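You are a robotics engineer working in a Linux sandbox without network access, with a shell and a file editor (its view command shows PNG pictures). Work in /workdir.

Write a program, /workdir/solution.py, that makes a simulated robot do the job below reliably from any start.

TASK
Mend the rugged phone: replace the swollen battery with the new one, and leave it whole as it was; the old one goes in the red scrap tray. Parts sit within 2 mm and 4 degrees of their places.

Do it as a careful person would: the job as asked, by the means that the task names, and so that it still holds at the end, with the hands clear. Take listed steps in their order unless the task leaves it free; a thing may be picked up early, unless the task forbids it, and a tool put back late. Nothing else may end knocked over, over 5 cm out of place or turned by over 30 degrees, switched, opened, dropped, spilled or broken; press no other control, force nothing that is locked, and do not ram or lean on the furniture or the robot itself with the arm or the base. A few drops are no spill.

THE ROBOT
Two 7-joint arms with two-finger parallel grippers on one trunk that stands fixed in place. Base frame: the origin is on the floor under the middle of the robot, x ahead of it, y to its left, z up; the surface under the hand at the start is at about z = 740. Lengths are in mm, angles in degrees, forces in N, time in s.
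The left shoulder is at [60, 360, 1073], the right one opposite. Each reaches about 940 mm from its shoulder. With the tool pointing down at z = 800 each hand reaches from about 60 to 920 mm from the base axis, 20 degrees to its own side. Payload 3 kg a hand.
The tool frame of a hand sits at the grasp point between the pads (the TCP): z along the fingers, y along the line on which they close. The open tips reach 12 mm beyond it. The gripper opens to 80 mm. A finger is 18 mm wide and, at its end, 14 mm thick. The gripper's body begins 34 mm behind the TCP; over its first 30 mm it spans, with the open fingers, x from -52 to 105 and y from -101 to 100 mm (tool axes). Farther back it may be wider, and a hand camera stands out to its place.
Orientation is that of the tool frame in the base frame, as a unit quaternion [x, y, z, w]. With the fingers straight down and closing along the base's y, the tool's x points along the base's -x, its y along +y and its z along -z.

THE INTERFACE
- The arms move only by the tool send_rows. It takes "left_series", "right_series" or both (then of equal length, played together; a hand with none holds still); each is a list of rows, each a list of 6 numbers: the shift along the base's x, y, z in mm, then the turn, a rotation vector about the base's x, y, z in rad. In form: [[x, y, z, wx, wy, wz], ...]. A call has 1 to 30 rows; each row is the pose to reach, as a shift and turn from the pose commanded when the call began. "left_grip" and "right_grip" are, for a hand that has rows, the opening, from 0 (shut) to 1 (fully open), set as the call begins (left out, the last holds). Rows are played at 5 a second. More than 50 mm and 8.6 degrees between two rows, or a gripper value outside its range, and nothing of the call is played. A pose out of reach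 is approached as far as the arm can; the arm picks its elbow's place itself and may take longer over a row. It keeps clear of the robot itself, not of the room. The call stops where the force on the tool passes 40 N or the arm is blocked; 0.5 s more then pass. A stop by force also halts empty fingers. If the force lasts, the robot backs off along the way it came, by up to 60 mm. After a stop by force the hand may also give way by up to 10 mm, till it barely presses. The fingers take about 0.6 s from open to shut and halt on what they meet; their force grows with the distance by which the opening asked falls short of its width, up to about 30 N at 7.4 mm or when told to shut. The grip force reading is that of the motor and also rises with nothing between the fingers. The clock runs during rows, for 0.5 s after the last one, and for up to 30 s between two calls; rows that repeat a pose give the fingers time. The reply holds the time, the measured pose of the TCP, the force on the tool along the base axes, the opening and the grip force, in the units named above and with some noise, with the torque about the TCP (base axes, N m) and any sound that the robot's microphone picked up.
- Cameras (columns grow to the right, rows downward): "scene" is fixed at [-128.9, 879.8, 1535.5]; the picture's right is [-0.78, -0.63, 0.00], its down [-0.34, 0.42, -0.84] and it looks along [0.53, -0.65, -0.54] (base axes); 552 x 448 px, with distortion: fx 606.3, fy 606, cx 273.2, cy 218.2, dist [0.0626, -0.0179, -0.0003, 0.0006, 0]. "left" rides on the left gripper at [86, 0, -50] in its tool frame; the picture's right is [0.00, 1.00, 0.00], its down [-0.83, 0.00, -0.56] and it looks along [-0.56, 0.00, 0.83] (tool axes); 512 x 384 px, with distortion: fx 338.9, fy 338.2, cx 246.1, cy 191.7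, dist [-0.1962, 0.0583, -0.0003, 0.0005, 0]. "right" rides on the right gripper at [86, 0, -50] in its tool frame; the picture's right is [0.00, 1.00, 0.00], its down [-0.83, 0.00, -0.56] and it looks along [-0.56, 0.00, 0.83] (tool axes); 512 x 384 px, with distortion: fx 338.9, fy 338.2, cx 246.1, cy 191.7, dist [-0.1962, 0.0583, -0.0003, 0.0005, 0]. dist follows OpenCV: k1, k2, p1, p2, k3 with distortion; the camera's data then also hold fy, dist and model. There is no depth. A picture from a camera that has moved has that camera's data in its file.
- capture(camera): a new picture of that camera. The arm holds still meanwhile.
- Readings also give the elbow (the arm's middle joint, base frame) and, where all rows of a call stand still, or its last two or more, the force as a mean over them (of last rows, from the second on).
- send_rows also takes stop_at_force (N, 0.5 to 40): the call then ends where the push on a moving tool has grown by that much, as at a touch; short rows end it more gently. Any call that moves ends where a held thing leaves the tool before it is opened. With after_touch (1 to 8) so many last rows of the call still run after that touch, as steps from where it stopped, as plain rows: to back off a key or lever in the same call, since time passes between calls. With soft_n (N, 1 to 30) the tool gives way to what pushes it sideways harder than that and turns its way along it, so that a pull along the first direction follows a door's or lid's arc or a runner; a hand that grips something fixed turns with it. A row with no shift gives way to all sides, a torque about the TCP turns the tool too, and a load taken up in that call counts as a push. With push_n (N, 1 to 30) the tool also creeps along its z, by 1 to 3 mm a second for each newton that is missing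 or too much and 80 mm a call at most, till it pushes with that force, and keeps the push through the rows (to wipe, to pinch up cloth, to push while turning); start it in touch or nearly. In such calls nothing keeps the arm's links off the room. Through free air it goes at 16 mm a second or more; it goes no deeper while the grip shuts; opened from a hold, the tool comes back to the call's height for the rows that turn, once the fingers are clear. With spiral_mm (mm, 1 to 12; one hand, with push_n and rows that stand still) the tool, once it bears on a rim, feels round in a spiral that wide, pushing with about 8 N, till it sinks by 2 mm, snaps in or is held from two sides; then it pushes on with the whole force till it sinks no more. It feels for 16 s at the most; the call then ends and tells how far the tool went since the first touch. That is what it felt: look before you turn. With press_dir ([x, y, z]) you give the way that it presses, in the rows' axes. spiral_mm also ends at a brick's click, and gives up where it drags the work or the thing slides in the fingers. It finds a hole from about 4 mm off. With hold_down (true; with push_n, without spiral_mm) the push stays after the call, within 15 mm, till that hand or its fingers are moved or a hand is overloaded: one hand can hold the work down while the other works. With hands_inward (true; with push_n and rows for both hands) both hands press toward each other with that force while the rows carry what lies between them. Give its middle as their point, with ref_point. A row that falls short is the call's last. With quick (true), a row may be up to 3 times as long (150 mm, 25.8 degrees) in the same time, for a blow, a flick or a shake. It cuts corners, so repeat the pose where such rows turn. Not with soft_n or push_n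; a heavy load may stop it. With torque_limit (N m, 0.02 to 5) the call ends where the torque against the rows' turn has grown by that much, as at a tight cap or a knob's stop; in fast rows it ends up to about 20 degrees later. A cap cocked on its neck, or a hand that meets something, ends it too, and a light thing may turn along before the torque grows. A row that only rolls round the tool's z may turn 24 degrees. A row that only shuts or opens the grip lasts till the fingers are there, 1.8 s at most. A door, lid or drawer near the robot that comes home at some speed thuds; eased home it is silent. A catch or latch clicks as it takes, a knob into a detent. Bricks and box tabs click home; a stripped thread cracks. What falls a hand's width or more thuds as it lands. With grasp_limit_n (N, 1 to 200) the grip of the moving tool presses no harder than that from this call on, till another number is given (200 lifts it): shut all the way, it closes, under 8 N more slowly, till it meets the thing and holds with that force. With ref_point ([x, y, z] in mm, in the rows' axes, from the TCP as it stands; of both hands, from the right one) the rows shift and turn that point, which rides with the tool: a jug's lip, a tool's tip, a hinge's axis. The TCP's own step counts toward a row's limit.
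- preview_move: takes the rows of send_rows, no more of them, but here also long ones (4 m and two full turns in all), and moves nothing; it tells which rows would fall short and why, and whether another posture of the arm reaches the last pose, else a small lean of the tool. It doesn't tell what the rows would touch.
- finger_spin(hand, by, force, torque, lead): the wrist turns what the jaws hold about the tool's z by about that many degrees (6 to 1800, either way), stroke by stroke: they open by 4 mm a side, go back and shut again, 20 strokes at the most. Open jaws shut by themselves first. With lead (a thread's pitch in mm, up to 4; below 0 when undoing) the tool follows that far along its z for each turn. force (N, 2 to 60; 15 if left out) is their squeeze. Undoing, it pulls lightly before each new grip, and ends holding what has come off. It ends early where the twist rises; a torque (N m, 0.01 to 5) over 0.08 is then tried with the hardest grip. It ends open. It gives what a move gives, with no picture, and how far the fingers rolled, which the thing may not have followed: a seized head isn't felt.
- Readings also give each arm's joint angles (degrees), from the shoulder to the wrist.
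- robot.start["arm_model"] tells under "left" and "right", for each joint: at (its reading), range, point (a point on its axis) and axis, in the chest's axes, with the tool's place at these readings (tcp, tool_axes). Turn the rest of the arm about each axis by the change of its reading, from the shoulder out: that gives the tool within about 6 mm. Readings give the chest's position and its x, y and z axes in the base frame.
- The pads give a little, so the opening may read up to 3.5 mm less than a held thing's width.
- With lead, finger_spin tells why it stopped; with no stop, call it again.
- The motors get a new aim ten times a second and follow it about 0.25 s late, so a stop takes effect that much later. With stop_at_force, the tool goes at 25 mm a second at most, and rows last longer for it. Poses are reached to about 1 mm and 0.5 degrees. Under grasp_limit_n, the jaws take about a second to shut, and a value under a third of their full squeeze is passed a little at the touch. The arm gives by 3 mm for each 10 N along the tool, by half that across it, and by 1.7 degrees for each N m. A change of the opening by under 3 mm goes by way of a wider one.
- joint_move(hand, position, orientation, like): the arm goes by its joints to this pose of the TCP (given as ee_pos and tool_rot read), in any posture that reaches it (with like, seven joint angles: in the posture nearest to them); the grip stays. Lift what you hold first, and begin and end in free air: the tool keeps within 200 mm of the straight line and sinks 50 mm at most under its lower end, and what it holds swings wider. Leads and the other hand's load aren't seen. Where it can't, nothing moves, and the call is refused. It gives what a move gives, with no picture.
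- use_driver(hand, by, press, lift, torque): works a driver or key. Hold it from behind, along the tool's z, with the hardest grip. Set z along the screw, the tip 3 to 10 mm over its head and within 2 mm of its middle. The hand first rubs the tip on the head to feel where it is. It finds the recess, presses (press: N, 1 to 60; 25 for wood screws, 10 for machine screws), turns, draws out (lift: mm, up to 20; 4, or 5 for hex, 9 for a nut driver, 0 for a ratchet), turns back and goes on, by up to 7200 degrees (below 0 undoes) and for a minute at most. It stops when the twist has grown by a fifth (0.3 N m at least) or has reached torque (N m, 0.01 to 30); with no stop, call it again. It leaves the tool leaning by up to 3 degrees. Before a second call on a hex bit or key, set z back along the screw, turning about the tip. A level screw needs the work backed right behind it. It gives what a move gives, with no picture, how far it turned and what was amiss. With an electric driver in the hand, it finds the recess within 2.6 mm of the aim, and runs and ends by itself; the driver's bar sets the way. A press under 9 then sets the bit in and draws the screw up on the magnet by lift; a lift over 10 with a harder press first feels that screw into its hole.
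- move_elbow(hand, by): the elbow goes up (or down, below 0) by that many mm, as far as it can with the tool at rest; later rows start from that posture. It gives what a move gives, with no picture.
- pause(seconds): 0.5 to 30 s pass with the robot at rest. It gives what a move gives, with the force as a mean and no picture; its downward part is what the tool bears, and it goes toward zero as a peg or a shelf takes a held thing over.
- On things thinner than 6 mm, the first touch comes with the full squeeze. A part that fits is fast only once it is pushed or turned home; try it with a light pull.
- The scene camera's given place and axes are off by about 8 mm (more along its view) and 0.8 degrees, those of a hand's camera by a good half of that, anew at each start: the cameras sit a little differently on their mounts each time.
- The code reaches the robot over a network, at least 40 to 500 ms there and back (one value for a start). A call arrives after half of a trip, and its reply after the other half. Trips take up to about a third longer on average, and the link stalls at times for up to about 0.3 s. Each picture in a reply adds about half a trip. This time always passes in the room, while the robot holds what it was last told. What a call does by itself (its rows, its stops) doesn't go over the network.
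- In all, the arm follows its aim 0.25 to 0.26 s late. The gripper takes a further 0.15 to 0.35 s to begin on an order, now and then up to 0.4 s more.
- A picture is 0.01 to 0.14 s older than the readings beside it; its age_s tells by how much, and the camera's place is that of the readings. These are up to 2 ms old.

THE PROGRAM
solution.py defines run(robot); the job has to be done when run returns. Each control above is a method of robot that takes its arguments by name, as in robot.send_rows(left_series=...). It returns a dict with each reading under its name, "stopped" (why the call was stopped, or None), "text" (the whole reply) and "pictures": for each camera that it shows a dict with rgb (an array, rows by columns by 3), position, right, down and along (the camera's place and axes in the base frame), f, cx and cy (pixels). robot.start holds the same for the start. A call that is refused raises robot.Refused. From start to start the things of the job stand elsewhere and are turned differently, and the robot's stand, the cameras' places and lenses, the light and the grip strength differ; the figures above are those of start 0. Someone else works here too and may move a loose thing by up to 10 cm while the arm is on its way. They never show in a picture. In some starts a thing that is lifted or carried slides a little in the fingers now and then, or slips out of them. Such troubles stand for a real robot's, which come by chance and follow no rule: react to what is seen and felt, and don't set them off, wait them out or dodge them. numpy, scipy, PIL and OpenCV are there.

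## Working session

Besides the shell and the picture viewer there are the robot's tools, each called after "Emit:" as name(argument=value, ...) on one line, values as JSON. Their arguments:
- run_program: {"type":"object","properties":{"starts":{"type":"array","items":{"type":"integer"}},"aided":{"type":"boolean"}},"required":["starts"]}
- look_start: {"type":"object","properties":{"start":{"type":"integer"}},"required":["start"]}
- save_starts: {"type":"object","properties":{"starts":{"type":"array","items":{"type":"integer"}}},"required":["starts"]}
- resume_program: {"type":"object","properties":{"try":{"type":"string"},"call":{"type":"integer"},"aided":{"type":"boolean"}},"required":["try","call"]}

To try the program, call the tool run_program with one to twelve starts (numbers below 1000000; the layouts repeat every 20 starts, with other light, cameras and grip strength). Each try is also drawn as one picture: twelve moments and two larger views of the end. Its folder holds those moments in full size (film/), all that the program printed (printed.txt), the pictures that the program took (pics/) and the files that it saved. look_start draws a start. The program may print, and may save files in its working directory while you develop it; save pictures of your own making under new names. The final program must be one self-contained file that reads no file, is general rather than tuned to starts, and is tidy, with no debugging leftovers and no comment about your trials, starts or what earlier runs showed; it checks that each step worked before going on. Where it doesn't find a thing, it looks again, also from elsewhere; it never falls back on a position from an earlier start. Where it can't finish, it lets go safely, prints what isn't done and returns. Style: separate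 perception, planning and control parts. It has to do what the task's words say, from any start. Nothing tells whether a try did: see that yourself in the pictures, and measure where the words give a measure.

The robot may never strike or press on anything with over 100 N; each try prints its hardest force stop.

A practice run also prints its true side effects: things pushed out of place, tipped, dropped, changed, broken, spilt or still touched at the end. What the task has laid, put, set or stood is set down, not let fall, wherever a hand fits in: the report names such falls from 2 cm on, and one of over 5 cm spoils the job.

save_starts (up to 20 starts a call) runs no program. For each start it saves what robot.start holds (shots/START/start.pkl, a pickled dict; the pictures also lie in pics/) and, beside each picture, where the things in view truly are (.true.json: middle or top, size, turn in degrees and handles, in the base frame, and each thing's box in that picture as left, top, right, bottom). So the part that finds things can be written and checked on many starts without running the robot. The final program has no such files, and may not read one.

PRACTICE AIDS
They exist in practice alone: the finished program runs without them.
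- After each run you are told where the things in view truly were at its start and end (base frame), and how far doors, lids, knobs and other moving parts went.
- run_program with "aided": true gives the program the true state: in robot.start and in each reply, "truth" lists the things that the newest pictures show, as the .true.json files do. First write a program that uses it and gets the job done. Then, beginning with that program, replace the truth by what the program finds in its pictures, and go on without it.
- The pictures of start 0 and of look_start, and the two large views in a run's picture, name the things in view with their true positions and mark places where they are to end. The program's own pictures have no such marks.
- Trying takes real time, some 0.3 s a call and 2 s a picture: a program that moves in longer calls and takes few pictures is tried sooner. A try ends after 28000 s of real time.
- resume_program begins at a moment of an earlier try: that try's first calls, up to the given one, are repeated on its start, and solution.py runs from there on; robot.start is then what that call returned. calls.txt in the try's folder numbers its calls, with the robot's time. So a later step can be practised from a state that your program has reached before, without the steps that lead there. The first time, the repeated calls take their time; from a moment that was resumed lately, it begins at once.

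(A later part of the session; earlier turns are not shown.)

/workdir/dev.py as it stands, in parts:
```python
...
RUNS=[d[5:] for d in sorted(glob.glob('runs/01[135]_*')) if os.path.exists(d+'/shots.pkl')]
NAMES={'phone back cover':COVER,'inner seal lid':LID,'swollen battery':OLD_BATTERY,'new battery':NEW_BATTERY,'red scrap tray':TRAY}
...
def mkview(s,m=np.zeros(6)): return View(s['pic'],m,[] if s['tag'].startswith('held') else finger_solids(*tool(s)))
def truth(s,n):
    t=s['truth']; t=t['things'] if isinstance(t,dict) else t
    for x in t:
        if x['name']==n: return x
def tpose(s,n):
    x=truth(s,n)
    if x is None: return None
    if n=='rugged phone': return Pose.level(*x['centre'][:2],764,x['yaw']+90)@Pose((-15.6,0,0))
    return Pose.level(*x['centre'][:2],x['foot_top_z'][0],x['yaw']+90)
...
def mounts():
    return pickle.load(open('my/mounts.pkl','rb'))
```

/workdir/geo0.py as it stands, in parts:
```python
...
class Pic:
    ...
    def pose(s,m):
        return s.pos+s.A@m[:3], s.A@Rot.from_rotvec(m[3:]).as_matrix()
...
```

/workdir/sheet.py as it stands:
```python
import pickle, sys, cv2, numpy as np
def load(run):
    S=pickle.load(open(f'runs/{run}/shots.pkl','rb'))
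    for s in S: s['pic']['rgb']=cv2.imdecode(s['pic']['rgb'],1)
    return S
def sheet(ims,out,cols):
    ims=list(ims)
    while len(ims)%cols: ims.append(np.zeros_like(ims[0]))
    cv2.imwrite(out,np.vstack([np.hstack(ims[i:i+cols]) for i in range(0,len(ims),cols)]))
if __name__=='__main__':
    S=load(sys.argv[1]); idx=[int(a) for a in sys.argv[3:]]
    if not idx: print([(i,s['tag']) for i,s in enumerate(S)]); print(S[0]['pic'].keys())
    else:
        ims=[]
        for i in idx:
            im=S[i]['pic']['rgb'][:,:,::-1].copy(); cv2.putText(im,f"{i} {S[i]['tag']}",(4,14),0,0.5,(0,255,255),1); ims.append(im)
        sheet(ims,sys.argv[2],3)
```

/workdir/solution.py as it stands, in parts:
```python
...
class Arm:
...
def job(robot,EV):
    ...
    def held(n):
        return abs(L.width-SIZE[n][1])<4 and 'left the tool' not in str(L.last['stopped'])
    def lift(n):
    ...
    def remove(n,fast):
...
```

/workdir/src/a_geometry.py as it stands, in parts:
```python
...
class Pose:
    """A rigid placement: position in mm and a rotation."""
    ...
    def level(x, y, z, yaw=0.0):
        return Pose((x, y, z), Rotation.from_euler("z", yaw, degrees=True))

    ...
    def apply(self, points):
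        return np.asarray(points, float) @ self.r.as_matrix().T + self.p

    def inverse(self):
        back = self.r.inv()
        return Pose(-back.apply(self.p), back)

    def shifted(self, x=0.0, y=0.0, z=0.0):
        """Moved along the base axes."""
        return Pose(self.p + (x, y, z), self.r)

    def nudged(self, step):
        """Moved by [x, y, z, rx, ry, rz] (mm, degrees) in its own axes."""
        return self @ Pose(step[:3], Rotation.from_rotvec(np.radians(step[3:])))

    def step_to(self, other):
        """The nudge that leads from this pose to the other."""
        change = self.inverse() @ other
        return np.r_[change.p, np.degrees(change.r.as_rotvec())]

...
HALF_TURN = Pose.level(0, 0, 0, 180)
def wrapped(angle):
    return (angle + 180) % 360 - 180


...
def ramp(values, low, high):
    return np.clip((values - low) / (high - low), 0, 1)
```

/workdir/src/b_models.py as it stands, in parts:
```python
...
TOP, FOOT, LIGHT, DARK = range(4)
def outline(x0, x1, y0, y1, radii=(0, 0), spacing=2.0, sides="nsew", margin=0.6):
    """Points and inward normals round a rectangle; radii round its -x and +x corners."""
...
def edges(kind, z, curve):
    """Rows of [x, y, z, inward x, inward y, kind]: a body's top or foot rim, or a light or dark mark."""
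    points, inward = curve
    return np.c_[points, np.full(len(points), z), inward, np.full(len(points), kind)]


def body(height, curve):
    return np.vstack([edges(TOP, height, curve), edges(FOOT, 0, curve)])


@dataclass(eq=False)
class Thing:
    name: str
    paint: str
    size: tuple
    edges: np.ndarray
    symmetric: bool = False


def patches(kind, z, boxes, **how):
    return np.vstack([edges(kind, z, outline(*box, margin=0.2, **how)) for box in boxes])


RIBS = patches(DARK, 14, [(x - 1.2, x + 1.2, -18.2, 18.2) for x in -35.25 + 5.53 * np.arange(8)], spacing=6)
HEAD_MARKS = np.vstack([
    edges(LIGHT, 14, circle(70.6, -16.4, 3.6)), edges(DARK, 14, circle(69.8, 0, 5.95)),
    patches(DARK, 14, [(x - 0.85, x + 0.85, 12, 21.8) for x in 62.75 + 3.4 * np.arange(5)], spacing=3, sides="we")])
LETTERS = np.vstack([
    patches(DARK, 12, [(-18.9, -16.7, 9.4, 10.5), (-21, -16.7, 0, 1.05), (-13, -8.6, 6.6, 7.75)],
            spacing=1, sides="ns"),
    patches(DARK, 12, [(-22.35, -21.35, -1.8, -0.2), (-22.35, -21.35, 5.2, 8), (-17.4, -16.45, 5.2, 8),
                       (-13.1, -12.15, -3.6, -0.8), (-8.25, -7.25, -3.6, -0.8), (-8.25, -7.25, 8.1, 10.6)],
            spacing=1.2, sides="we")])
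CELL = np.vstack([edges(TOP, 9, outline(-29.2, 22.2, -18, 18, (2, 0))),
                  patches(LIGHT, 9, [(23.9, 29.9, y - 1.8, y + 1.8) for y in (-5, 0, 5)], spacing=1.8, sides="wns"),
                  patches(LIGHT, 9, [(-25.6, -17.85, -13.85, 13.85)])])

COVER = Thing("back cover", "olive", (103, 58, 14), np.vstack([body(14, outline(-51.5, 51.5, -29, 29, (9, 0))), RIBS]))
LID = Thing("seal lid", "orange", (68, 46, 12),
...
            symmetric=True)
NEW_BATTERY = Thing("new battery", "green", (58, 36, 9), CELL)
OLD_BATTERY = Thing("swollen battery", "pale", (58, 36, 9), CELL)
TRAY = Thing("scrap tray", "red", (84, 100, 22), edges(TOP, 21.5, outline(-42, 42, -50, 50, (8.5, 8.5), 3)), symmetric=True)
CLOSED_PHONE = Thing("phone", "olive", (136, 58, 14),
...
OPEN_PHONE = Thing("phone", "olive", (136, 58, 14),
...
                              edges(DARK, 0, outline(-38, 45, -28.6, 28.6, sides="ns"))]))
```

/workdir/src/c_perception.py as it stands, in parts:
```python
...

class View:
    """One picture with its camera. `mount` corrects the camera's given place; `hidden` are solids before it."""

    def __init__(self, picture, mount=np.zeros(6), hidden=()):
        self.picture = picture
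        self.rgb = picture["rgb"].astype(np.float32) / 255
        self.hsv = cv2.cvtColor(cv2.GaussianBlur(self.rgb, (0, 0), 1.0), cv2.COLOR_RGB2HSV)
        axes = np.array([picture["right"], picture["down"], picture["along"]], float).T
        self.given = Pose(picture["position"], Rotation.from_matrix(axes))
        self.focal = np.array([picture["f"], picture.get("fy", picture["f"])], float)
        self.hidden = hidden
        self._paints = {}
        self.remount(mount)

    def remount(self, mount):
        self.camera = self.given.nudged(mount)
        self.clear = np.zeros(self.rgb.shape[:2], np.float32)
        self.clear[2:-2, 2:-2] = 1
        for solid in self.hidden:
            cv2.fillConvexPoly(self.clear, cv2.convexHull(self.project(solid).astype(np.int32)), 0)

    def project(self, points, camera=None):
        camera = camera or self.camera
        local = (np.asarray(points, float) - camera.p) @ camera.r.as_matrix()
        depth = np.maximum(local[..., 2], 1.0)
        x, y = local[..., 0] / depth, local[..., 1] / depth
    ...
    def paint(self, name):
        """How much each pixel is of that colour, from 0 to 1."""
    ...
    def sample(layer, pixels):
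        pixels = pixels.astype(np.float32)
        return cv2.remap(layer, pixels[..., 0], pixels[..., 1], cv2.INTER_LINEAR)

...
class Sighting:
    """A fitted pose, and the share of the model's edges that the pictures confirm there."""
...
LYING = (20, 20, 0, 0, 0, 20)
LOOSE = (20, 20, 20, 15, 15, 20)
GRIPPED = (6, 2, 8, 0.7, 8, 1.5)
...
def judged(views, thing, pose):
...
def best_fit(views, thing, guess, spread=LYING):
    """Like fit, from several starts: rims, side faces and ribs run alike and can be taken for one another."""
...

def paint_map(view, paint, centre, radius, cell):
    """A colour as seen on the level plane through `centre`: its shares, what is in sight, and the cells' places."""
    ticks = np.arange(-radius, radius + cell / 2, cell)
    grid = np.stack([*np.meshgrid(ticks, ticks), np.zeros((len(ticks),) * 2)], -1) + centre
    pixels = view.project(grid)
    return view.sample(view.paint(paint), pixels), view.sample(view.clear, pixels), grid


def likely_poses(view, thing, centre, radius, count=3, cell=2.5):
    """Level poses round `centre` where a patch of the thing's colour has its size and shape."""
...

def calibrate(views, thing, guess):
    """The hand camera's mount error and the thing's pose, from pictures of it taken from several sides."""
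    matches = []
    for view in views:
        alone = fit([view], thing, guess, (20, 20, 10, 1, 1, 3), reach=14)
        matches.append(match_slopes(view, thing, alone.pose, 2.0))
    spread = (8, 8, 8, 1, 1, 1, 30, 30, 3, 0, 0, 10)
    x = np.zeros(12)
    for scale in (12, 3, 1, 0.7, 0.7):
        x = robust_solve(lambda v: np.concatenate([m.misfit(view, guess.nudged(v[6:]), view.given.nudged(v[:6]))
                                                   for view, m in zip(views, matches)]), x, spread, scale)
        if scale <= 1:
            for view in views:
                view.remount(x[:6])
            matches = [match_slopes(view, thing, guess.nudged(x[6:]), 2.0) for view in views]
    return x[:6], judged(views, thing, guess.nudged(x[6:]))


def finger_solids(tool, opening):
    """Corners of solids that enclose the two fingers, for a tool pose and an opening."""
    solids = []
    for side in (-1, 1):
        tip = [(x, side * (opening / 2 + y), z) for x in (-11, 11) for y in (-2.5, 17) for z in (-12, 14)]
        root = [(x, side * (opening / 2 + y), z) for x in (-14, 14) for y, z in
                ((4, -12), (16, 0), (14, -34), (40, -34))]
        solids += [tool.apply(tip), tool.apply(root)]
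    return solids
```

```bash
cd /workdir; for r in 9 21; do echo == $r; grep -v TRUTH runs/015_start$r/log.txt | awk '/hover/{c++} c==2' | head -12 | cut -c1-210; done
```

```text
== 9
l hover    t=163.3 pos=[518.2, 123.4, 788.1] err=[-0.5, -0.6, 0.9] rpy=[0.1, 0.0, -0.1] F=[1.0, -0.2, -0.4] w=45.3 []
l fine     t=165.5 pos=[519.8, 124.2, 783.7] err=[0.7, -0.2, 1.0] rpy=[0.1, 0.0, -0.1] F=[0.3, 0.1, -0.3] w=45.3 []
l fine     t=166.9 pos=[519.8, 123.8, 782.7] err=[1.5, -0.5, 1.5] rpy=[0.1, 0.0, -0.1] F=[-0.3, 0.1, 0.7] w=45.3 []
l down     t=168.9 pos=[518.8, 124.2, 776.9] err=[0.5, -0.1, 3.7] rpy=[0.0, 0.0, -0.1] F=[0.1, 0.7, 0.7] w=45.3 ['stopped in row 6 (left hand): the force on the tool changed by as much as was asked; the c']
l press    t=170.7 pos=[519.0, 124.0, 776.9] err=[0.7, -0.3, 9.0] rpy=[0.0, 0.0, -0.1] F=[0.2, 0.7, 0.8] w=45.3 ['stopped in row 5 (left hand): the force on the tool changed by as much as was asked; the c']
l open     t=173.0 pos=[518.0, 124.9, 776.3] err=[-0.3, 0.6, -0.6] rpy=[0.0, 0.0, -0.1] F=[-0.4, -0.1, 1.7] w=54.4 ['heard: snap']
l up       t=174.4 pos=[517.6, 124.8, 800.7] err=[-0.7, 0.5, -1.2] rpy=[0.0, 0.0, 0.0] F=[1.2, -0.3, -0.6] w=54.4 []
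l look     t=175.7 pos=[517.4, 125.7, 851.5] err=[-0.6, 1.7, -0.5] rpy=[0.0, 0.0, -0.1] F=[-0.2, -0.6, 0.5] w=80.1 []
l look     t=177.2 pos=[517.3, 125.6, 851.3] err=[-0.7, 1.6, -0.7] rpy=[0.0, 0.0, -0.1] F=[-0.3, 0.0, 0.1] w=80.1 []
l look     t=179.3 pos=[437.3, 13.3, 838.6] err=[-2.7, -0.7, -0.4] rpy=[0.1, 0.0, -0.1] F=[-0.5, 0.2, -1.0] w=80.1 []
l above    t=181.0 pos=[448.1, 15.0, 787.2] err=[3.1, 1.0, 0.0] rpy=[-0.0, 0.1, -0.1] F=[0.1, 0.7, -0.6] w=66.0 []
l descend  t=183.6 pos=[445.4, 13.7, 763.7] err=[0.4, -0.3, 0.5] rpy=[0.0, 0.0, 0.0] F=[0.6, 0.8, -0.2] w=66.0 []
== 21
r hover    t=184.6 pos=[464.2, -74.9, 786.3] err=[-1.2, 0.1, -1.6] rpy=[0.2, -0.1, 1.0] F=[-0.7, -0.4, -0.2] w=45.6 []
r fine     t=186.9 pos=[465.2, -74.8, 782.5] err=[-1.1, 0.3, -0.9] rpy=[0.2, -0.1, 1.0] F=[-0.5, 0.3, 0.1] w=45.6 []
r fine     t=188.3 pos=[465.3, -74.9, 780.4] err=[-1.1, 0.3, -1.5] rpy=[0.1, -0.1, 0.9] F=[0.0, -0.8, 0.6] w=45.6 []
r down     t=189.6 pos=[465.4, -75.0, 780.2] err=[-1.0, 0.2, 6.3] rpy=[0.2, -0.1, 0.9] F=[0.3, -1.1, 0.2] w=45.6 ['stopped in row 2 (right hand): the force on the tool changed by as much as was asked; the ']
r SPIRAL   t=196.0 pos=[466.5, -76.1, 777.5] err=[0.1, -0.9, -2.7] rpy=[0.7, -0.2, 1.1] F=[-0.3, -0.8, 7.4] w=45.6 ['the right tool went since the first touch: [0.6, -1.2, 0.5]', 'stopped in row 6 (right hand):
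r press    t=197.7 pos=[466.5, -76.0, 777.3] err=[0.0, 0.1, 8.8] rpy=[0.7, -0.2, 1.1] F=[0.5, -0.2, 3.6] w=45.6 ['stopped in row 5 (right hand): the force on the tool changed by as much as was asked; the ']
r open     t=200.2 pos=[466.6, -76.0, 776.7] err=[0.1, 0.1, -0.6] rpy=[0.6, -0.2, 1.1] F=[-0.4, -0.3, 1.8] w=54.3 ['heard: snap']
r up       t=201.7 pos=[466.4, -76.2, 801.6] err=[-0.1, -0.1, -0.7] rpy=[0.7, -0.4, 1.1] F=[-0.3, 0.4, 0.0] w=54.2 []
r look     t=203.1 pos=[468.2, -76.3, 850.4] err=[0.2, -0.3, -1.6] rpy=[0.1, -0.0, 0.2] F=[0.3, -0.7, 0.7] w=80.1 []
r look     t=204.8 pos=[468.3, -76.3, 850.2] err=[0.3, -0.3, -1.8] rpy=[0.1, -0.0, 0.2] F=[0.1, 0.2, 0.2] w=80.1 []
r look     t=206.9 pos=[509.0, -186.6, 837.1] err=[1.0, -0.6, -1.9] rpy=[0.2, -0.0, 0.2] F=[-1.0, -0.2, -0.4] w=80.1 []
r above    t=208.8 pos=[512.9, -185.6, 785.4] err=[-0.1, 0.4, -1.8] rpy=[0.1, 0.1, 0.2] F=[-0.4, -0.1, -0.6] w=66.1 []
```

```bash
cd /workdir; grep -nE "^ *[0-9]+" runs/015_start9/calls.txt | awk '{print}' | grep -E " 1(6[2-9]|7[0-9])\.[0-9]" | cut -c1-150; echo; grep -E " (18[3-9]|19[0-9]|20[0-5])\.[0-9]" runs/015_start21/calls.txt | cut -c1-150; grep -h "went since\|SPIRAL" runs/015_start*/log.txt | cut -c1-20,100-400 | head -5; python - <<'E'
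import pickle
s=pickle.load(open('/workdir/shots/3/start.pkl','rb')); print(s.keys()); print(s['pictures']['scene'].keys())
E
```

```text
109:109 163.3 s send_rows
110:110 163.6 s capture
111:111 165.5 s send_rows
112:112 166.9 s send_rows
113:113 168.9 s send_rows
114:114 170.7 s send_rows
115:115 171.0 s capture
116:116 173.0 s send_rows
117:117 174.4 s send_rows
118:118 175.7 s send_rows
119:119 175.9 s capture
120:120 177.2 s send_rows
121:121 177.4 s capture
122:122 179.3 s send_rows
123:123 179.6 s capture

111 184.6 s send_rows
112 184.9 s capture
113 186.9 s send_rows
114 188.3 s send_rows
115 189.6 s send_rows
116 196.0 s send_rows
117 197.7 s send_rows
118 198.0 s capture
119 200.2 s send_rows
120 201.7 s send_rows
121 203.1 s send_rows
122 203.4 s capture
123 204.8 s send_rows
124 205.1 s capture
r SPIRAL   t=147.6 p-1.5, 7.4] w=45.3 ['the right tool went since the first touch: [-1.1, 0.5, -4.0]', 'heard: snap', 'stopped in row 6 (right hand): it sank and bears again, or is held from two sides; the com']
r SPIRAL   t=158.3 p0.1, 6.6] w=35.4 ['the right tool went since the first touch: [-1.8, -0.4, 0.8]']
r SPIRAL   t=196.0 p.8, 7.4] w=45.6 ['the right tool went since the first touch: [0.6, -1.2, 0.5]', 'stopped in row 6 (right hand): it sank and bears again, or is held from two sides; the com']
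r SPIRAL   t=184.0 p0.8, 7.4] w=45.4 ['the right tool went since the first touch: [-1.9, 0.1, 0.4]', 'stopped in row 6 (right hand): it sank and bears again, or is held from two sides; the com']
l SPIRAL   t=160.9 p-1.2, 7.3] w=34.5 ['the left tool went since the first touch: [0.6, -2.2, 0.1]', 'stopped in row 6 (left hand): it sank and bears again, or is held from two sides; the comm']
dict_keys(['stopped', 'text', 'time_s', 'left_ee_pos', 'left_tool_rot', 'left_force', 'left_torque', 'left_grip_width', 'left_grasp_force', 'left_joint angles', 'left_elbow', 'right_ee_pos', 'right_tool_rot', 'right_force', 'right_torque', 'right_grip_width', 'right_grasp_force', 'right_joint angles', 'right_elbow', 'chest position', 'chest axes', 'pictures', 'arm_model'])
dict_keys(['position', 'right', 'down', 'along', 'f', 'cx', 'cy', 'fy', 'dist', 'model', 'age_s', 'rgb'])
```

```bash
cd /workdir; cat > exp11.py <<'E'

import pickle
def run(robot):
    st=robot.start; h='left' if st['left_ee_pos'][2]<st['right_ee_pos'][2] else 'right' if 'left_ee_pos' in st else None
E
cat > mkexp.py <<'E'
import glob,sys
src=''.join(open(f).read() for f in sorted(glob.glob('src/[a-c]_*.py')))
open('solution.py','w').write(src+'\n'+open(sys.argv[1]).read())
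E
python - <<'E'
import pickle
M=pickle.load(open('/workdir/my/mounts.pkl','rb'))
for r in ('015_start9','015_start21'): print(r,[round(x,3) for x in M[r][0].tolist()],M[r][1].round(2).tolist(),round(M[r][2],2))
E
cat > exp11.py <<'E'
import pickle
def run(robot):
    st=robot.start; h='left' if st['left_ee_pos'][2]<st['right_ee_pos'][2] else 'right'
    m,pp,py=pickle.load(open('/workdir/my/mounts.pkl','rb'))['015_start9' if h=='left' else '015_start21']; ph=Pose.level(*pp,py)
    L=[st]
    def go(tag,rows,grip=None,**k):
        a={h+'_series':[[float(x) for x in list(r)+[0]*(6-len(r))] for r in rows]}
        if grip is not None: a[h+'_grip']=grip/80
        r=robot.send_rows(**a,**k); L[0]=r
        print(tag,r[h+'_ee_pos'],r.get(h+'_mean force',r[h+'_force']),r[h+'_torque'],r[h+'_grip_width'],[x[:50] for x in r['text'].split('\n') if x.startswith(('heard','stopped'))])
    def look():
        p=np.array(L[0][h+'_ee_pos']); go('up',[[0,0,(852-p[2])*k/3] for k in (1,2,3,3)],80)
        v=View(robot.capture(camera=h)['pictures'][h],m); b=fit([v],OPEN_PHONE,ph); c=best_fit([v],LID,b.pose,(5,5,3,3,3,5)); d=best_fit([v],LID,b.pose)
        print('LID',b.pose.step_to(c.pose).round(1),b.pose.step_to(d.pose).round(1)); return b.pose
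    print(st[h+'_ee_pos'],st[h+'_grip_width'])
    if st[h+'_ee_pos'][2]<790:
        for f in (4,8,12,16,20,25): go(f'push{f}',[[0,0,0]]*6,push_n=f,soft_n=1)
        go('ease',[[0,0,0]]*6,push_n=1,soft_n=1); go('open',[[0,0,0]]*4,54); look()
    else:
        b=look(); p=np.array(L[0][h+'_ee_pos']); d=b.p+[0,0,12+12.2+5]-p
        go('over',[d*k/3 for k in (1,2,3,3,3)],0); go('touch',[[0,0,-k*1.5] for k in range(1,7)],stop_at_force=2)
        for f in (2,8,14,20,26,2): go(f'push{f}',[[0,0,0]]*7,push_n=f,soft_n=1)
        go('up',[[0,0,3],[0,0,6],[0,0,12]]); look()
E
python mkexp.py exp11.py
```

```text
015_start9 [-2.048, 6.424, -2.998, -0.184, 0.101, 0.234] [516.19, 125.38, 763.57] 0.0
015_start21 [4.9, -0.694, 0.636, -0.228, 0.595, -0.463] [466.45, -75.52, 762.76] 0.47
```

Emit:
resume_program(try="015_start9", call=113)

```text
start 9: the program ran to its end; ended at 183 s after 10 calls; force stops 0; side effects: none; picture: runs/016_start9/film.png
truly, at the start (base frame, mm): new battery middle [453.0, 245.0, 762.0], turned -90.0 degrees; phone back cover middle [517.0, 125.0, 771.0], turned -90.0 degrees; scrap red top [580.0, 228.0, 753.0], turned -8.0 degrees; red staff t-shirt middle [452.0, 631.0, 782.0]; rugged phone middle [533.0, 125.0, 766.0], turned -90.0 degrees; rugged phone leaflet middle [848.0, 173.0, 873.0], turned -94.0 degrees; phone repair board middle [523.0, 125.0, 750.0], turned -90.0 degrees; red scrap tray middle [580.0, 228.0, 760.0], turned -8.0 degrees
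truly, at the end (base frame, mm): inner seal lid middle [516.0, 124.0, 770.0], turned -90.0 degrees; phone back cover middle [443.0, 14.0, 756.0], turned -90.0 degrees; swollen battery middle [580.0, 229.0, 758.0], turned 172.0 degrees; scrap red top [580.0, 228.0, 753.0], turned -8.0 degrees; rugged phone middle [532.0, 124.0, 766.0], turned -90.0 degrees; phone repair board middle [523.0, 125.0, 750.0], turned -90.0 degrees; red scrap tray middle [580.0, 228.0, 760.0], turned -8.0 degrees; rugged phone leaflet middle [848.0, 173.0, 873.0], turned -94.0 degrees
[519.1, 124.1, 783.0] 45.1
push4 [518.9, 124.5, 782.8] [-0.08, 0.04, 3.97] [-0.03, 0.05, -0.02] 45.1 []
push8 [519.3, 124.4, 782.5] [-0.61, -0.01, 7.27] [-0.05, 0.07, 0.0] 45.1 []
push12 [519.4, 124.3, 781.3] [-0.99, 1.17, 10.99] [-0.17, 0.02, 0.01] 45.1 ['heard: snap']
push16 [519.5, 124.3, 781.3] [-0.51, 0.65, 15.31] [-0.14, 0.03, 0.05] 45.1 []
push20 [519.5, 124.3, 781.3] [-0.45, 0.59, 19.64] [-0.1, 0.11, 0.0] 45.1 []
push25 [519.5, 124.3, 781.3] [-0.57, 0.76, 24.52] [-0.07, 0.15, 0.02] 45.1 []
ease [519.4, 124.5, 781.4] [2.63, -1.26, 4.14] [-0.05, 0.01, 0.02] 45.1 []
open [519.5, 124.4, 780.7] [0.05, 0.23, 0.65] [0.02, 0.01, -0.01] 54.0 []
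up [519.2, 124.4, 851.4] [-1.0, -0.4, 0.7] [0.01, 0.01, 0.03] 79.9 []
LID [-0.   0.   0.1  0.1  0.  -0.1] [ 0.1  0.   0.   0.   0.  -0.1]
```

Emit:
resume_program(try="015_start9", call=117)

```text
start 9: the program ran to its end; ended at 193 s after 13 calls; force stops 0; side effects: none; picture: runs/017_start9/film.png
truly, at the start (base frame, mm): new battery middle [453.0, 245.0, 762.0], turned -90.0 degrees; phone back cover middle [517.0, 125.0, 771.0], turned -90.0 degrees; scrap red top [580.0, 228.0, 753.0], turned -8.0 degrees; red staff t-shirt middle [452.0, 631.0, 782.0]; rugged phone middle [533.0, 125.0, 766.0], turned -90.0 degrees; rugged phone leaflet middle [848.0, 173.0, 873.0], turned -94.0 degrees; phone repair board middle [523.0, 125.0, 750.0], turned -90.0 degrees; red scrap tray middle [580.0, 228.0, 760.0], turned -8.0 degrees
truly, at the end (base frame, mm): inner seal lid middle [516.0, 124.0, 770.0], turned -90.0 degrees; phone back cover middle [443.0, 14.0, 756.0], turned -90.0 degrees; swollen battery middle [580.0, 229.0, 758.0], turned 172.0 degrees; scrap red top [580.0, 228.0, 753.0], turned -8.0 degrees; rugged phone middle [532.0, 124.0, 766.0], turned -90.0 degrees; phone repair board middle [523.0, 125.0, 750.0], turned -90.0 degrees; red scrap tray middle [580.0, 228.0, 760.0], turned -8.0 degrees; rugged phone leaflet middle [848.0, 173.0, 873.0], turned -94.0 degrees
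[518.4, 125.5, 806.0] 54.2
up [518.8, 124.5, 852.4] [0.1, 0.6, -0.5] [0.04, 0.0, -0.02] 79.9 []
LID [-0.1  0.   0.2  0.   0.  -0.1] [-0.   0.   0.   0.   0.  -0.1]
over [516.9, 123.8, 791.9] [0.22, 0.09, -0.78] [-0.01, 0.0, 0.03] 0.0 []
touch [515.9, 124.0, 788.3] [-0.1, -0.5, 0.2] [0.01, 0.03, 0.0] 0.0 ['stopped in row 4 (left hand): the force on the too']
push2 [515.9, 124.0, 788.3] [-0.27, 0.37, 1.78] [-0.02, -0.02, -0.02] 0.0 []
push8 [515.9, 124.0, 788.2] [-0.85, 0.23, 7.68] [0.04, 0.02, 0.01] 0.0 []
push14 [515.9, 123.9, 788.0] [-0.25, 0.83, 13.78] [0.02, 0.04, 0.0] 0.0 []
push20 [516.0, 124.0, 788.0] [-0.82, 0.25, 19.21] [-0.04, 0.04, -0.02] 0.0 []
push26 [515.9, 124.0, 787.9] [-0.43, 0.6, 25.24] [0.01, 0.04, 0.01] 0.0 []
push2 [514.8, 124.8, 787.9] [0.85, -0.66, 5.16] [-0.01, -0.02, 0.01] 0.0 []
up [514.5, 125.6, 799.7] [0.8, 0.7, 0.3] [0.01, -0.01, 0.02] 0.0 []
up [513.6, 127.4, 852.2] [0.3, -0.1, -0.2] [-0.03, 0.01, -0.02] 79.8 []
LID [-0.2  0.   0.3  0.2  0.1 -0.1] [-0.1 -0.   0.   0.   0.  -0.1]
```

```bash
cd /workdir; python - <<'E'
s=open('src/b_models.py').read()
i=s.index('@dataclass(eq=False)'); j=s.index('def patches')
s=s[:i]+s[j:]
i=s.index('COVER = ')
s=s[:i].rstrip()+'''


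@dataclass(eq=False)
class Thing:
    """`depth`: how far the fingers best reach down its sides. `catch`: catches that hold once it is snapped on."""
    name: str
    paint: str
    size: tuple
    edges: np.ndarray
    symmetric: bool = False
    depth: float = 0.0
    catch: int = 0


COVER = Thing("back cover", "olive", (103, 58, 14), np.vstack([body(14, outline(-51.5, 51.5, -29, 29, (9, 0))), RIBS]),
              depth=12, catch=2)
LID = Thing("seal lid", "orange", (68, 46, 12),
            np.vstack([body(12, outline(-34.1, 34.1, -23, 23, (3, 3))), LETTERS, LETTERS * (-1, -1, 1, -1, -1, 1)]),
            symmetric=True, depth=10, catch=1)
NEW_BATTERY = Thing("new battery", "green", (58, 36, 9), CELL, depth=6.5)
OLD_BATTERY = Thing("swollen battery", "pale", (58, 36, 9), CELL, depth=6.5)
TRAY = Thing("scrap tray", "red", (84, 100, 22), edges(TOP, 21.5, outline(-42, 42, -50, 50, (8.5, 8.5), 3)),
             symmetric=True)
BOARD = Thing("repair board", "blue", (280, 400, 9), edges(TOP, 9, outline(-140, 140, -200, 200, (8, 8), 10)),
              symmetric=True)
PHONE = Thing("phone", "olive", (136, 58, 14),
              np.vstack([body(14, outline(52.4, 83.6, -29, 29, (0, 9))), HEAD_MARKS,
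                         edges(DARK, 0, outline(-38, 45, -28.6, 28.6, sides="ns"))]))
CLOSED_PHONE = Thing("closed phone", "olive", (136, 58, 14),
                     np.vstack([body(14, outline(-51.5, 83.6, -29, 29, (9, 9))), RIBS, HEAD_MARKS]))

PARTS = (COVER, LID, OLD_BATTERY, NEW_BATTERY)
MENDED = [NEW_BATTERY, LID, COVER]

# Solid blocks as (x0, x1, y0, y1, z0, z1): the phone in its holder, and the tray's floor and walls.
PHONE_BLOCKS = [(-63, 94, -40, 40, -15, -11), (-62, -40, -36, 36, -11, -3), (71, 93, -36, 36, -11, -3),
                (-52.4, 83.6, -29, 29, -11, 0), (52.4, 83.6, -29, 29, 0, 14),
                (-31.5, -12.5, -20.6, 20.6, 0, 4), (14.3, 32, -20.6, 20.6, 0, 4)]
TRAY_BLOCKS = [(-42, 42, -50, 50, 0, 4), (-42, -39, -50, 50, 0, 22), (39, 42, -50, 50, 0, 22),
               (-42, 42, -50, -47, 0, 22), (-42, 42, 47, 50, 0, 22)]
TABLE_HEIGHT = 740.0
DECK_OVER_MAT = 15.0
RESTS_OVER_MAT = 8.0
TRAY_FLOOR = 4.0
'''
open('src/b_models.py','w').write(s)

s=open('src/c_perception.py').read()
s=s.replace('''class View:
    """One picture with its camera. `mount` corrects the camera's given place; `hidden` are solids before it."""
''','''def given_camera(picture):
    axes = np.array([picture["right"], picture["down"], picture["along"]], float).T
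    return Pose(picture["position"], Rotation.from_matrix(axes))


class View:
    """One picture with its camera. `mount` corrects the camera's given place; `hidden` are solids before it."""
''').replace('''        axes = np.array([picture["right"], picture["down"], picture["along"]], float).T
        self.given = Pose(picture["position"], Rotation.from_matrix(axes))
''','''        self.given = given_camera(picture)
''')
i=s.index('def paint_map'); j=s.index('def calibrate')
s=s[:i]+'''def likely_poses(view, thing, centre, radius, count=3):
    """Level poses round `centre` where a patch of the thing's colour has its size and shape."""
    top = thing.edges[thing.edges[:, 5] == TOP]
    middle, half = (top[:, 0].max() + top[:, 0].min()) / 2, np.ptp(top[:, :2], axis=0) / 2
    cell = max(2.5, half.min() / 14)
    rise = np.array([0, 0, thing.size[2] / 2])
    ticks = np.arange(-radius, radius + cell / 2, cell)
    grid = np.stack([*np.meshgrid(ticks, ticks), np.zeros((len(ticks),) * 2)], -1) + centre + rise
    pixels = view.project(grid)
    layer = (view.sample(view.paint(thing.paint), pixels) - 0.3) * view.sample(view.clear, pixels)
    span = np.ceil(np.hypot(*half) / cell) + 4
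    x, y = np.meshgrid(*[np.arange(-span, span + 1)] * 2)
    yaws, scores = np.arange(-90, 90, 7.5), []
    for angle in np.radians(yaws):
        beyond = np.maximum(abs(x * np.cos(angle) + y * np.sin(angle)) - half[0] / cell,
                            abs(y * np.cos(angle) - x * np.sin(angle)) - half[1] / cell)
        inside, ring = ramp(beyond, 0.4, -0.4), ramp(beyond, 0.4, 1.2) * ramp(beyond, 3.6, 2.8)
        scores.append(cv2.filter2D(layer, -1, inside / inside.sum() - ring / ring.sum(),
                                   borderType=cv2.BORDER_CONSTANT))
    score, turn = np.max(scores, 0), np.argmax(scores, 0)
    poses = []
    for _ in range(count):
        at = np.unravel_index(np.argmax(score), score.shape)
        if score[at] > 0.25:
            poses += [Pose.level(*(grid[at] - rise), yaws[turn[at]] + flip) @ Pose((-middle, 0, 0))
                      for flip in ((0,) if thing.symmetric else (0, 180))]
        score[np.linalg.norm(grid - grid[at], axis=2) < half.max()] = 0
    return poses


def best_sighting(view, thing, guesses, spread=LYING, plausible=lambda pose: True):
    """The best of the fits from these guesses; it stops at one that leaves no doubt."""
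    best = Sighting(Pose(), 0.0)
    for guess in guesses:
        sighting = best_fit([view], thing, guess, spread)
        if sighting.quality > best.quality and plausible(sighting.pose):
            best = sighting
        if best.quality > 0.93:
            break
    return best


'''+s[j:]
open('src/c_perception.py','w').write(s)
s=open('dev.py').read()
s+="\nOPEN_PHONE=PHONE\n"
open('dev.py','w').write(s)
E
cat > t5.py <<'E'
from dev import *
import json
M=mounts(); np.set_printoptions(suppress=True,linewidth=170,precision=1)
out=[]
for k in range(20):
    st=pickle.load(open(f'shots/{k}/start.pkl','rb')); v=View(st['pictures']['scene'])
    t=json.load(open(f'shots/{k}/pics/000_scene.true.json')); t=t['things'] if isinstance(t,dict) else t
    b=[x for x in t if x['name']=='phone repair board'][0]
    P=likely_poses(v,BOARD,np.array([550,0,740.]),600); out.append(f"{k}:{len(P)} {(P[0].p[:2]-b['centre'][:2]).round()} {P[0].yaw:.0f}" if P else f'{k}: none')
print(*out,sep=' | ')
for run in RUNS:
    if not run.startswith('01'+sys.argv[1]): continue
    S=load(run); m,pp,py=M[run]; dz=pp[2]-764
    for i,s in enumerate(S):
        if s['tag']!='overview': continue
        v=mkview(s,m); B=truth(s,'phone repair board')['centre']; out=[]; t0=time.time()
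        for n,th in list(NAMES.items())+[('rugged phone',PHONE),('rugged phone',CLOSED_PHONE)]:
            t=tpose(s,n)
            if t is None: continue
            seated=np.linalg.norm(t.p[:2]-pp[:2])<3
            if th is COVER: cs=seated
            if th is COVER and seated: continue
            if th is PHONE and cs or th is CLOSED_PHONE and not cs: continue
            R=[best_fit([v],th,p) for p in likely_poses(v,th,np.array([B[0],B[1],(764 if 'phone' in th.name else 753)+dz]),330)]
            good=[r for r in R if np.linalg.norm((r.pose.p-t.p)[:2])<9 and (th.symmetric or abs(wrapped(r.pose.yaw-t.yaw))<20)]
            rest=[r for r in R if r not in good]
            out.append(f"{th.name[:4]} {max([r.quality for r in good],default=0):.2f}/{max([r.quality for r in rest],default=0):.2f}")
        print(run[9:],i,*out,round(time.time()-t0,1))
E
python t5.py 5
```

```text
0:2 [-13.   5.] 0 | 1:2 [-23.  15.] 0 | 2:2 [ 27. -15.] 0 | 3:2 [ -3. -15.] 0 | 4:2 [17. -5.] 0 | 5:2 [-3. -5.] 0 | 6:3 [17. -5.] 0 | 7:3 [ 7. 35.] 0 | 8:2 [  7. -15.] 0 | 9:2 [-13.   5.] 0 | 10:2 [-53.   5.] 0 | 11:2 [-13.  15.] 0 | 12:2 [17. -5.] 0 | 13:3 [-3.  5.] 0 | 14:2 [-3.  5.] 0 | 15:3 [17. -5.] 0 | 16:2 [ 27. -45.] 0 | 17:2 [17. -5.] 0 | 18:2 [-13.  25.] 0 | 19:2 [-3. -5.] 0
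14 0 new  0.93/0.69 scra 0.97/0.29 clos 0.84/0.50 3.5
14 55 swol 0.84/0.65 new  0.00/0.00 scra 0.96/0.29 clos 0.84/0.53 3.7
21 0 new  0.93/0.68 scra 0.95/0.29 clos 0.89/0.45 3.5
21 55 swol 0.80/0.70 new  0.00/0.00 scra 0.97/0.27 clos 0.89/0.49 4.0
23 0 new  0.88/0.71 scra 0.91/0.27 clos 0.88/0.50 4.1
23 55 swol 0.72/0.68 new  0.00/0.00 scra 0.90/0.32 clos 0.89/0.54 4.5
26 0 new  0.96/0.72 scra 1.00/0.32 clos 0.90/0.54 3.2
26 55 swol 0.76/0.71 new  0.00/0.00 scra 1.00/0.24 clos 0.87/0.54 3.6
27 0 new  0.94/0.69 scra 0.99/0.32 clos 0.89/0.55 3.4
27 55 swol 0.79/0.66 new  0.00/0.00 scra 0.98/0.32 clos 0.86/0.50 3.7
3 0 new  0.92/0.72 scra 0.89/0.31 clos 0.90/0.51 4.0
3 56 swol 0.73/0.57 new  0.00/0.00 scra 0.89/0.26 clos 0.88/0.50 3.2
30 0 new  0.89/0.65 scra 0.92/0.33 clos 0.88/0.53 3.2
30 55 swol 0.77/0.64 new  0.00/0.00 scra 0.85/0.31 clos 0.88/0.51 3.4
35 0 new  0.90/0.65 scra 0.98/0.28 clos 0.90/0.51 2.9
35 55 swol 0.87/0.67 new  0.00/0.00 scra 0.95/0.30 clos 0.90/0.54 3.1
36 0 new  0.91/0.64 scra 0.95/0.28 clos 0.88/0.53 3.3
36 32 back 0.84/0.53 seal 0.69/0.26 swol 0.81/0.68 new  0.93/0.68 scra 0.96/0.31 phon 0.92/0.38 7.0
36 60 swol 0.81/0.62 new  0.00/0.00 scra 0.96/0.27 clos 0.90/0.56 3.3
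38 0 new  0.93/0.65 scra 0.96/0.30 clos 0.89/0.55 3.2
4 0 new  0.95/0.73 scra 0.89/0.29 clos 0.86/0.50 3.4
4 55 swol 0.75/0.69 new  0.00/0.00 scra 0.87/0.29 clos 0.90/0.52 3.5
9 0 new  0.87/0.65 scra 0.82/0.21 clos 0.92/0.54 3.2
9 55 swol 0.82/0.63 new  0.00/0.00 scra 0.78/0.21 clos 0.90/0.51 3.7
```

```bash
cd /workdir; cat >> src/c_perception.py <<'E'


class Scene:
    """What is known of the workplace: where each thing was last seen, and which parts sit in the phone."""

    def __init__(self):
        self.poses = {}
        self.inside = [OLD_BATTERY, LID, COVER]
        self.first_overview = None
        self.rests = None
        self.decoys = []

    @property
    def mat(self):
        return self.poses[PHONE].p[2] - DECK_OVER_MAT

    @property
    def loose(self):
        return [part for part in PARTS if part not in self.inside]

    def pose(self, thing):
        return self.poses[PHONE if thing in self.inside else thing]

    def model(self, thing):
        """The cover, when on, shows as one shape with the phone."""
        return CLOSED_PHONE if thing in (PHONE, COVER) and COVER in self.inside else thing

    def plausible(self, thing, pose):
        if any(other is thing and np.linalg.norm((pose.p - place)[:2]) < 15 for other, place in self.decoys):
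            return False
        x, y, z = self.poses[PHONE].inverse().apply(pose.p)
        sunk_in_phone = thing is not PHONE and -52 < x < 84 and abs(y) < 25 and z < -4
        return not sunk_in_phone and pose.p[2] > self.mat - BOARD.size[2] - 6 and pose.tilt < 60

    def survey(self, view, things):
        """Notes roughly where these things are in a picture from afar; returns those that it doesn't show."""
        missing = []
        for thing in things:
            height = self.poses[PHONE].p[2] if thing is PHONE else self.mat + 4 * (thing is not TRAY)
            guesses = likely_poses(view, self.model(thing), np.r_[self.poses[BOARD].p[:2], height], 330)
            if thing in self.poses and self.poses[thing].tilt < 1:
                guesses.insert(0, self.poses[thing])
            if thing in PARTS:
                guesses.append(self.poses[PHONE])
            sighting = best_sighting(view, self.model(thing), guesses, LYING, lambda pose: self.plausible(
                thing, pose.shifted(z=max(0.0, self.poses[PHONE].p[2] - pose.p[2]))))
            if sighting.quality < 0.5:
                missing.append(thing)
            elif thing not in self.poses or np.abs(self.poses[thing].step_to(sighting.pose)).max() > 3:
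                self.poses[thing] = sighting.pose
        return missing

    def examine(self, views, thing):
        """The thing's exact pose from near pictures, or None if the last of them doesn't show it."""
        model, known = self.model(thing), self.pose(thing)
        spread = LYING if thing is PHONE or thing in self.inside else LOOSE
        sighting = best_fit(views[-1:], model, known, spread)
        if sighting.quality < 0.8 or not self.plausible(thing, sighting.pose):
            heights = [known.p[2]] if spread is LYING else [self.mat + 3, self.mat + 20]
            guesses = [known] + [pose for height in heights
                                 for pose in likely_poses(views[-1], model, np.r_[known.p[:2], height], 130, 2)]
            sighting = best_sighting(views[-1], model, guesses, spread, lambda pose: self.plausible(thing, pose))
        if sighting.quality < (0.45 if thing is OLD_BATTERY else 0.55):
            return None
        if len(views) > 1 and np.abs(known.step_to(sighting.pose)).max() < 3:
            sighting = fit(views, model, sighting.pose, spread, reach=1.5)
        pose = self.settled(views[-1], model, sighting) if spread is LOOSE else sighting.pose
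        self.poses[PHONE if model is CLOSED_PHONE else thing] = pose
        return pose

    def settled(self, view, thing, sighting):
        """Lays a sighting flat on the nearest surface, if the picture agrees as well with that."""
        pose = sighting.pose
        levels = self.mat + np.array([-BOARD.size[2], 0, TRAY_FLOOR, RESTS_OVER_MAT, DECK_OVER_MAT])
        level = levels[np.argmin(abs(levels - pose.p[2]))]
        if pose.tilt > 5 or abs(level - pose.p[2]) > 4:
            return pose
        ray = pose.p - view.camera.p
        flat = Pose.level(*(pose.p + ray * (level - pose.p[2]) / ray[2]), pose.yaw)
        lying = fit([view], thing, flat, LYING, reach=1.5)
        return lying.pose if lying.quality > sighting.quality - 0.08 else pose

    def bare_mat(self, points):
        """Whether these points showed as plain mat before the work began."""
        view = self.first_overview
        return view.sample(view.paint("blue"), view.project(points)[None]).mean() > 0.97


def hold_in(view, part, tool, expected):
    """The tool's pose in the frame of the part that it holds, or None if the picture doesn't show that part."""
    guess = tool @ expected.inverse()
    crosswise = abs(expected.r.apply([0, 1, 0])[0]) > 0.7
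    spread = np.array(GRIPPED)[[1, 0, 2, 4, 3, 5]] if crosswise else GRIPPED
    sighting = best_fit([view], part, guess, spread)
    if sighting.quality < 0.7:
        slid = [guess.nudged([0, 0, -drop, 0, lean, 0]) for drop, lean in ((4, 0), (8, 0), (3, 10), (3, -10))]
        sighting = max(sighting, best_sighting(view, part, slid, spread), key=lambda s: s.quality)
    return sighting.pose.inverse() @ tool if sighting.quality > 0.45 else None


def sits_home(view, part, phone):
    """Whether the picture shows the part flat and true in its seat."""
    sighting = best_fit([view], part, phone, (4, 4, 2, 2, 2, 4))
    lying = fit([view], part, sighting.pose, (4, 4, 0, 0, 0, 4), reach=1.0)
    x, y, z, roll, pitch, yaw = phone.step_to(lying.pose)
    return sighting.quality > 0.6 and np.hypot(x, y) < 1.9 and abs(z) < 2 and np.hypot(roll, pitch) < 2 and abs(yaw) < 3
E
cat > src/d_planning.py <<'E'


# ---------------------------------------------------------------- planning
# A hold is the tool's pose in the frame of the part that it grips.

DOWN = Rotation.from_quat([0, 1, 0, 0])
FINGERTIP = 12.2
CARRY_OVER_DECK = 23.0
HEADINGS = {"left": (-165, 52), "right": (-52, 165)}


def hand_pose(position, heading, pitch=0.0):
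    return Pose(position, Rotation.from_euler("yz", [pitch, heading], degrees=True) * DOWN)


def heading_of(tool):
    return Pose(rotation=tool.r * DOWN.inv()).yaw


def within_wrist(side, heading):
    low, high = HEADINGS[side]
    return low <= wrapped(heading) <= high


def easy_heading(side, yaw):
    """The heading along a line of this yaw that the wrist reaches best."""
    return min((wrapped(yaw + flip) for flip in (0, 180) if within_wrist(side, yaw + flip)), key=abs)


def plain_hold(part, shift=0.0, depth=None, turn=0.0):
    """Fingers down on two sides of the part, `shift` along those sides from their middle."""
    height = part.size[2] - (depth or part.depth) + FINGERTIP
    return Pose.level(0, 0, height, turn) @ Pose((shift, 0, 0), DOWN)


def span_of(part, hold):
    """The part's width between the fingers."""
    return part.size[0] if abs(hold.r.apply([0, 1, 0])[0]) > 0.7 else part.size[1]


def hand_points(opening):
    """Points on the fingers and under the gripper's body, in the tool frame."""
    fingers = [(x, side * (opening / 2 + share * (14 + 0.72 * max(0, up - 10))), FINGERTIP - up)
               for x in (-9, 0, 9) for side in (-1, 1) for share in np.linspace(0, 1, 6)
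               for up in (0, 6, 12, 18, 25, 33, 42)]
    palm = [(x, y, -34) for x in np.linspace(-52, 105, 6) for y in np.linspace(-101, 101, 7)]
    return np.array(fingers + palm)


def blocks_of(thing):
    length, width, height = thing.size
    own = [(-length / 2, length / 2, -width / 2, width / 2, 0, height)]
    return np.array({PHONE: PHONE_BLOCKS, TRAY: TRAY_BLOCKS}.get(thing, own), float)


def obstacles(scene, part):
    """Poses and blocks of all that stands on the mat, apart from this part."""
    things = [thing for thing in (PHONE, TRAY, *PARTS) if thing is not part]
    rests = [(scene.rests, np.array([(-24, 24, -16, 16, -RESTS_OVER_MAT, 0)], float))] if scene.rests else []
    return [(scene.pose(thing), blocks_of(thing)) for thing in things] + rests


def clearance(points, solids):
    """The least distance from points to solids; below 0 where a point is inside one."""
    least = np.inf
    for pose, blocks in solids:
        local = pose.inverse().apply(points)[:, None]
        beyond = np.maximum(blocks[:, 0::2] - local, local - blocks[:, 1::2])
        least = min(least, (np.linalg.norm(np.maximum(beyond, 0), axis=2) + np.minimum(beyond.max(2), 0)).min())
    return least


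def hand_clearance(scene, part, tool, opening):
    board = scene.poses[BOARD]
    floors = [(Pose.level(*board.p[:2], scene.mat, board.yaw),
               np.array([(-140, 140, -200, 200, -50, 0), (-900, 900, -900, 900, -50, -BOARD.size[2])], float))]
    return clearance(tool.apply(hand_points(opening)), obstacles(scene, part) + floors)


def footprint(thing, pose, margin=0.0):
    blocks = blocks_of(thing)
    low, high = blocks[:, [0, 2]].min(0), blocks[:, [1, 3]].max(0)
    centre = pose.apply(np.r_[(low + high) / 2, 0])
    return tuple(map(float, centre[:2])), tuple(map(float, high - low + 2 * margin)), pose.yaw


def overlap(one, other):
    return cv2.rotatedRectangleIntersection(one, other)[0] != cv2.INTERSECT_NONE


def in_tray(scene, part):
    x, y, z = scene.poses[TRAY].inverse().apply(scene.pose(part).p)
    return part in scene.loose and abs(x) < 26 and abs(y) < 34 and z < 8 and scene.pose(part).tilt < 10


def astray(scene, part):
    """Whether a loose part lies on or against something else."""
    pose = scene.poses[part]
    under = [PHONE, TRAY] + [other for other in scene.loose if scene.poses[other].p[2] < pose.p[2] - 1]
    return pose.tilt > 5 or any(overlap(footprint(part, pose, -3), footprint(other, scene.poses[other]))
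                                for other in under)


def next_step(scene):
    """What to do next and with which part, or None when all is done."""
    count = len(scene.inside)
    opening_up = scene.inside != MENDED[:count]
    scrapped = in_tray(scene, OLD_BATTERY)
    due = MENDED[count] if scrapped and not opening_up and count < len(MENDED) else None
    for part in sorted(scene.loose, key=lambda part: -scene.poses[part].p[2]):
        if part is OLD_BATTERY and not scrapped:
            return "scrap", part
        if part not in (OLD_BATTERY, due) and astray(scene, part):
            return "park", part
    if opening_up:
        return "scrap" if scene.inside[-1] is OLD_BATTERY else "park", scene.inside[-1]
    return ("fit", due) if due else None


def plan_grip(scene, side, part, pose, bound_for=None):
    """The hold and opening that keep the hand clearest of all else, here and where the part is bound for."""
    length, width, _ = part.size
    straightening = Pose(rotation=pose.r.inv() * Pose.level(0, 0, 0, pose.yaw).r)
    options = []
    for turn, shift, depth, gap, upright in itertools.product(
            (0, 180, 90, -90), (0, -3, 3, -8, 8, -14, 14), (part.depth, 8, 6, 4), (8, 4), (0, 0.5, 1)):
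        span, run = (length, width) if turn % 180 else (width, length)
        if span + gap > 78 or abs(shift) > run / 2 - 8 or depth > part.depth or (upright and pose.tilt < 5):
            continue
        tips = plain_hold(part, shift, depth, turn) @ Pose((0, 0, FINGERTIP))
        lean = Rotation.from_rotvec(upright * straightening.r.as_rotvec())
        hold = Pose(tips.p, lean * tips.r) @ Pose((0, 0, -FINGERTIP))
        heading = heading_of(pose @ hold)
        if within_wrist(side, heading):
            cost = (0.15 * abs(shift) + 0.4 * (part.depth - depth) + 0.3 * (8 - gap) + 0.1 * upright * pose.tilt
                    + 8 * bool(turn % 180) + 2 * (turn == 180 and not part.symmetric) + 0.005 * abs(heading))
            options.append((cost, hold, span + gap))
    best = (np.inf, None, None)
    for cost, hold, opening in sorted(options, key=lambda option: option[0]):
        if cost >= best[0]:
            break
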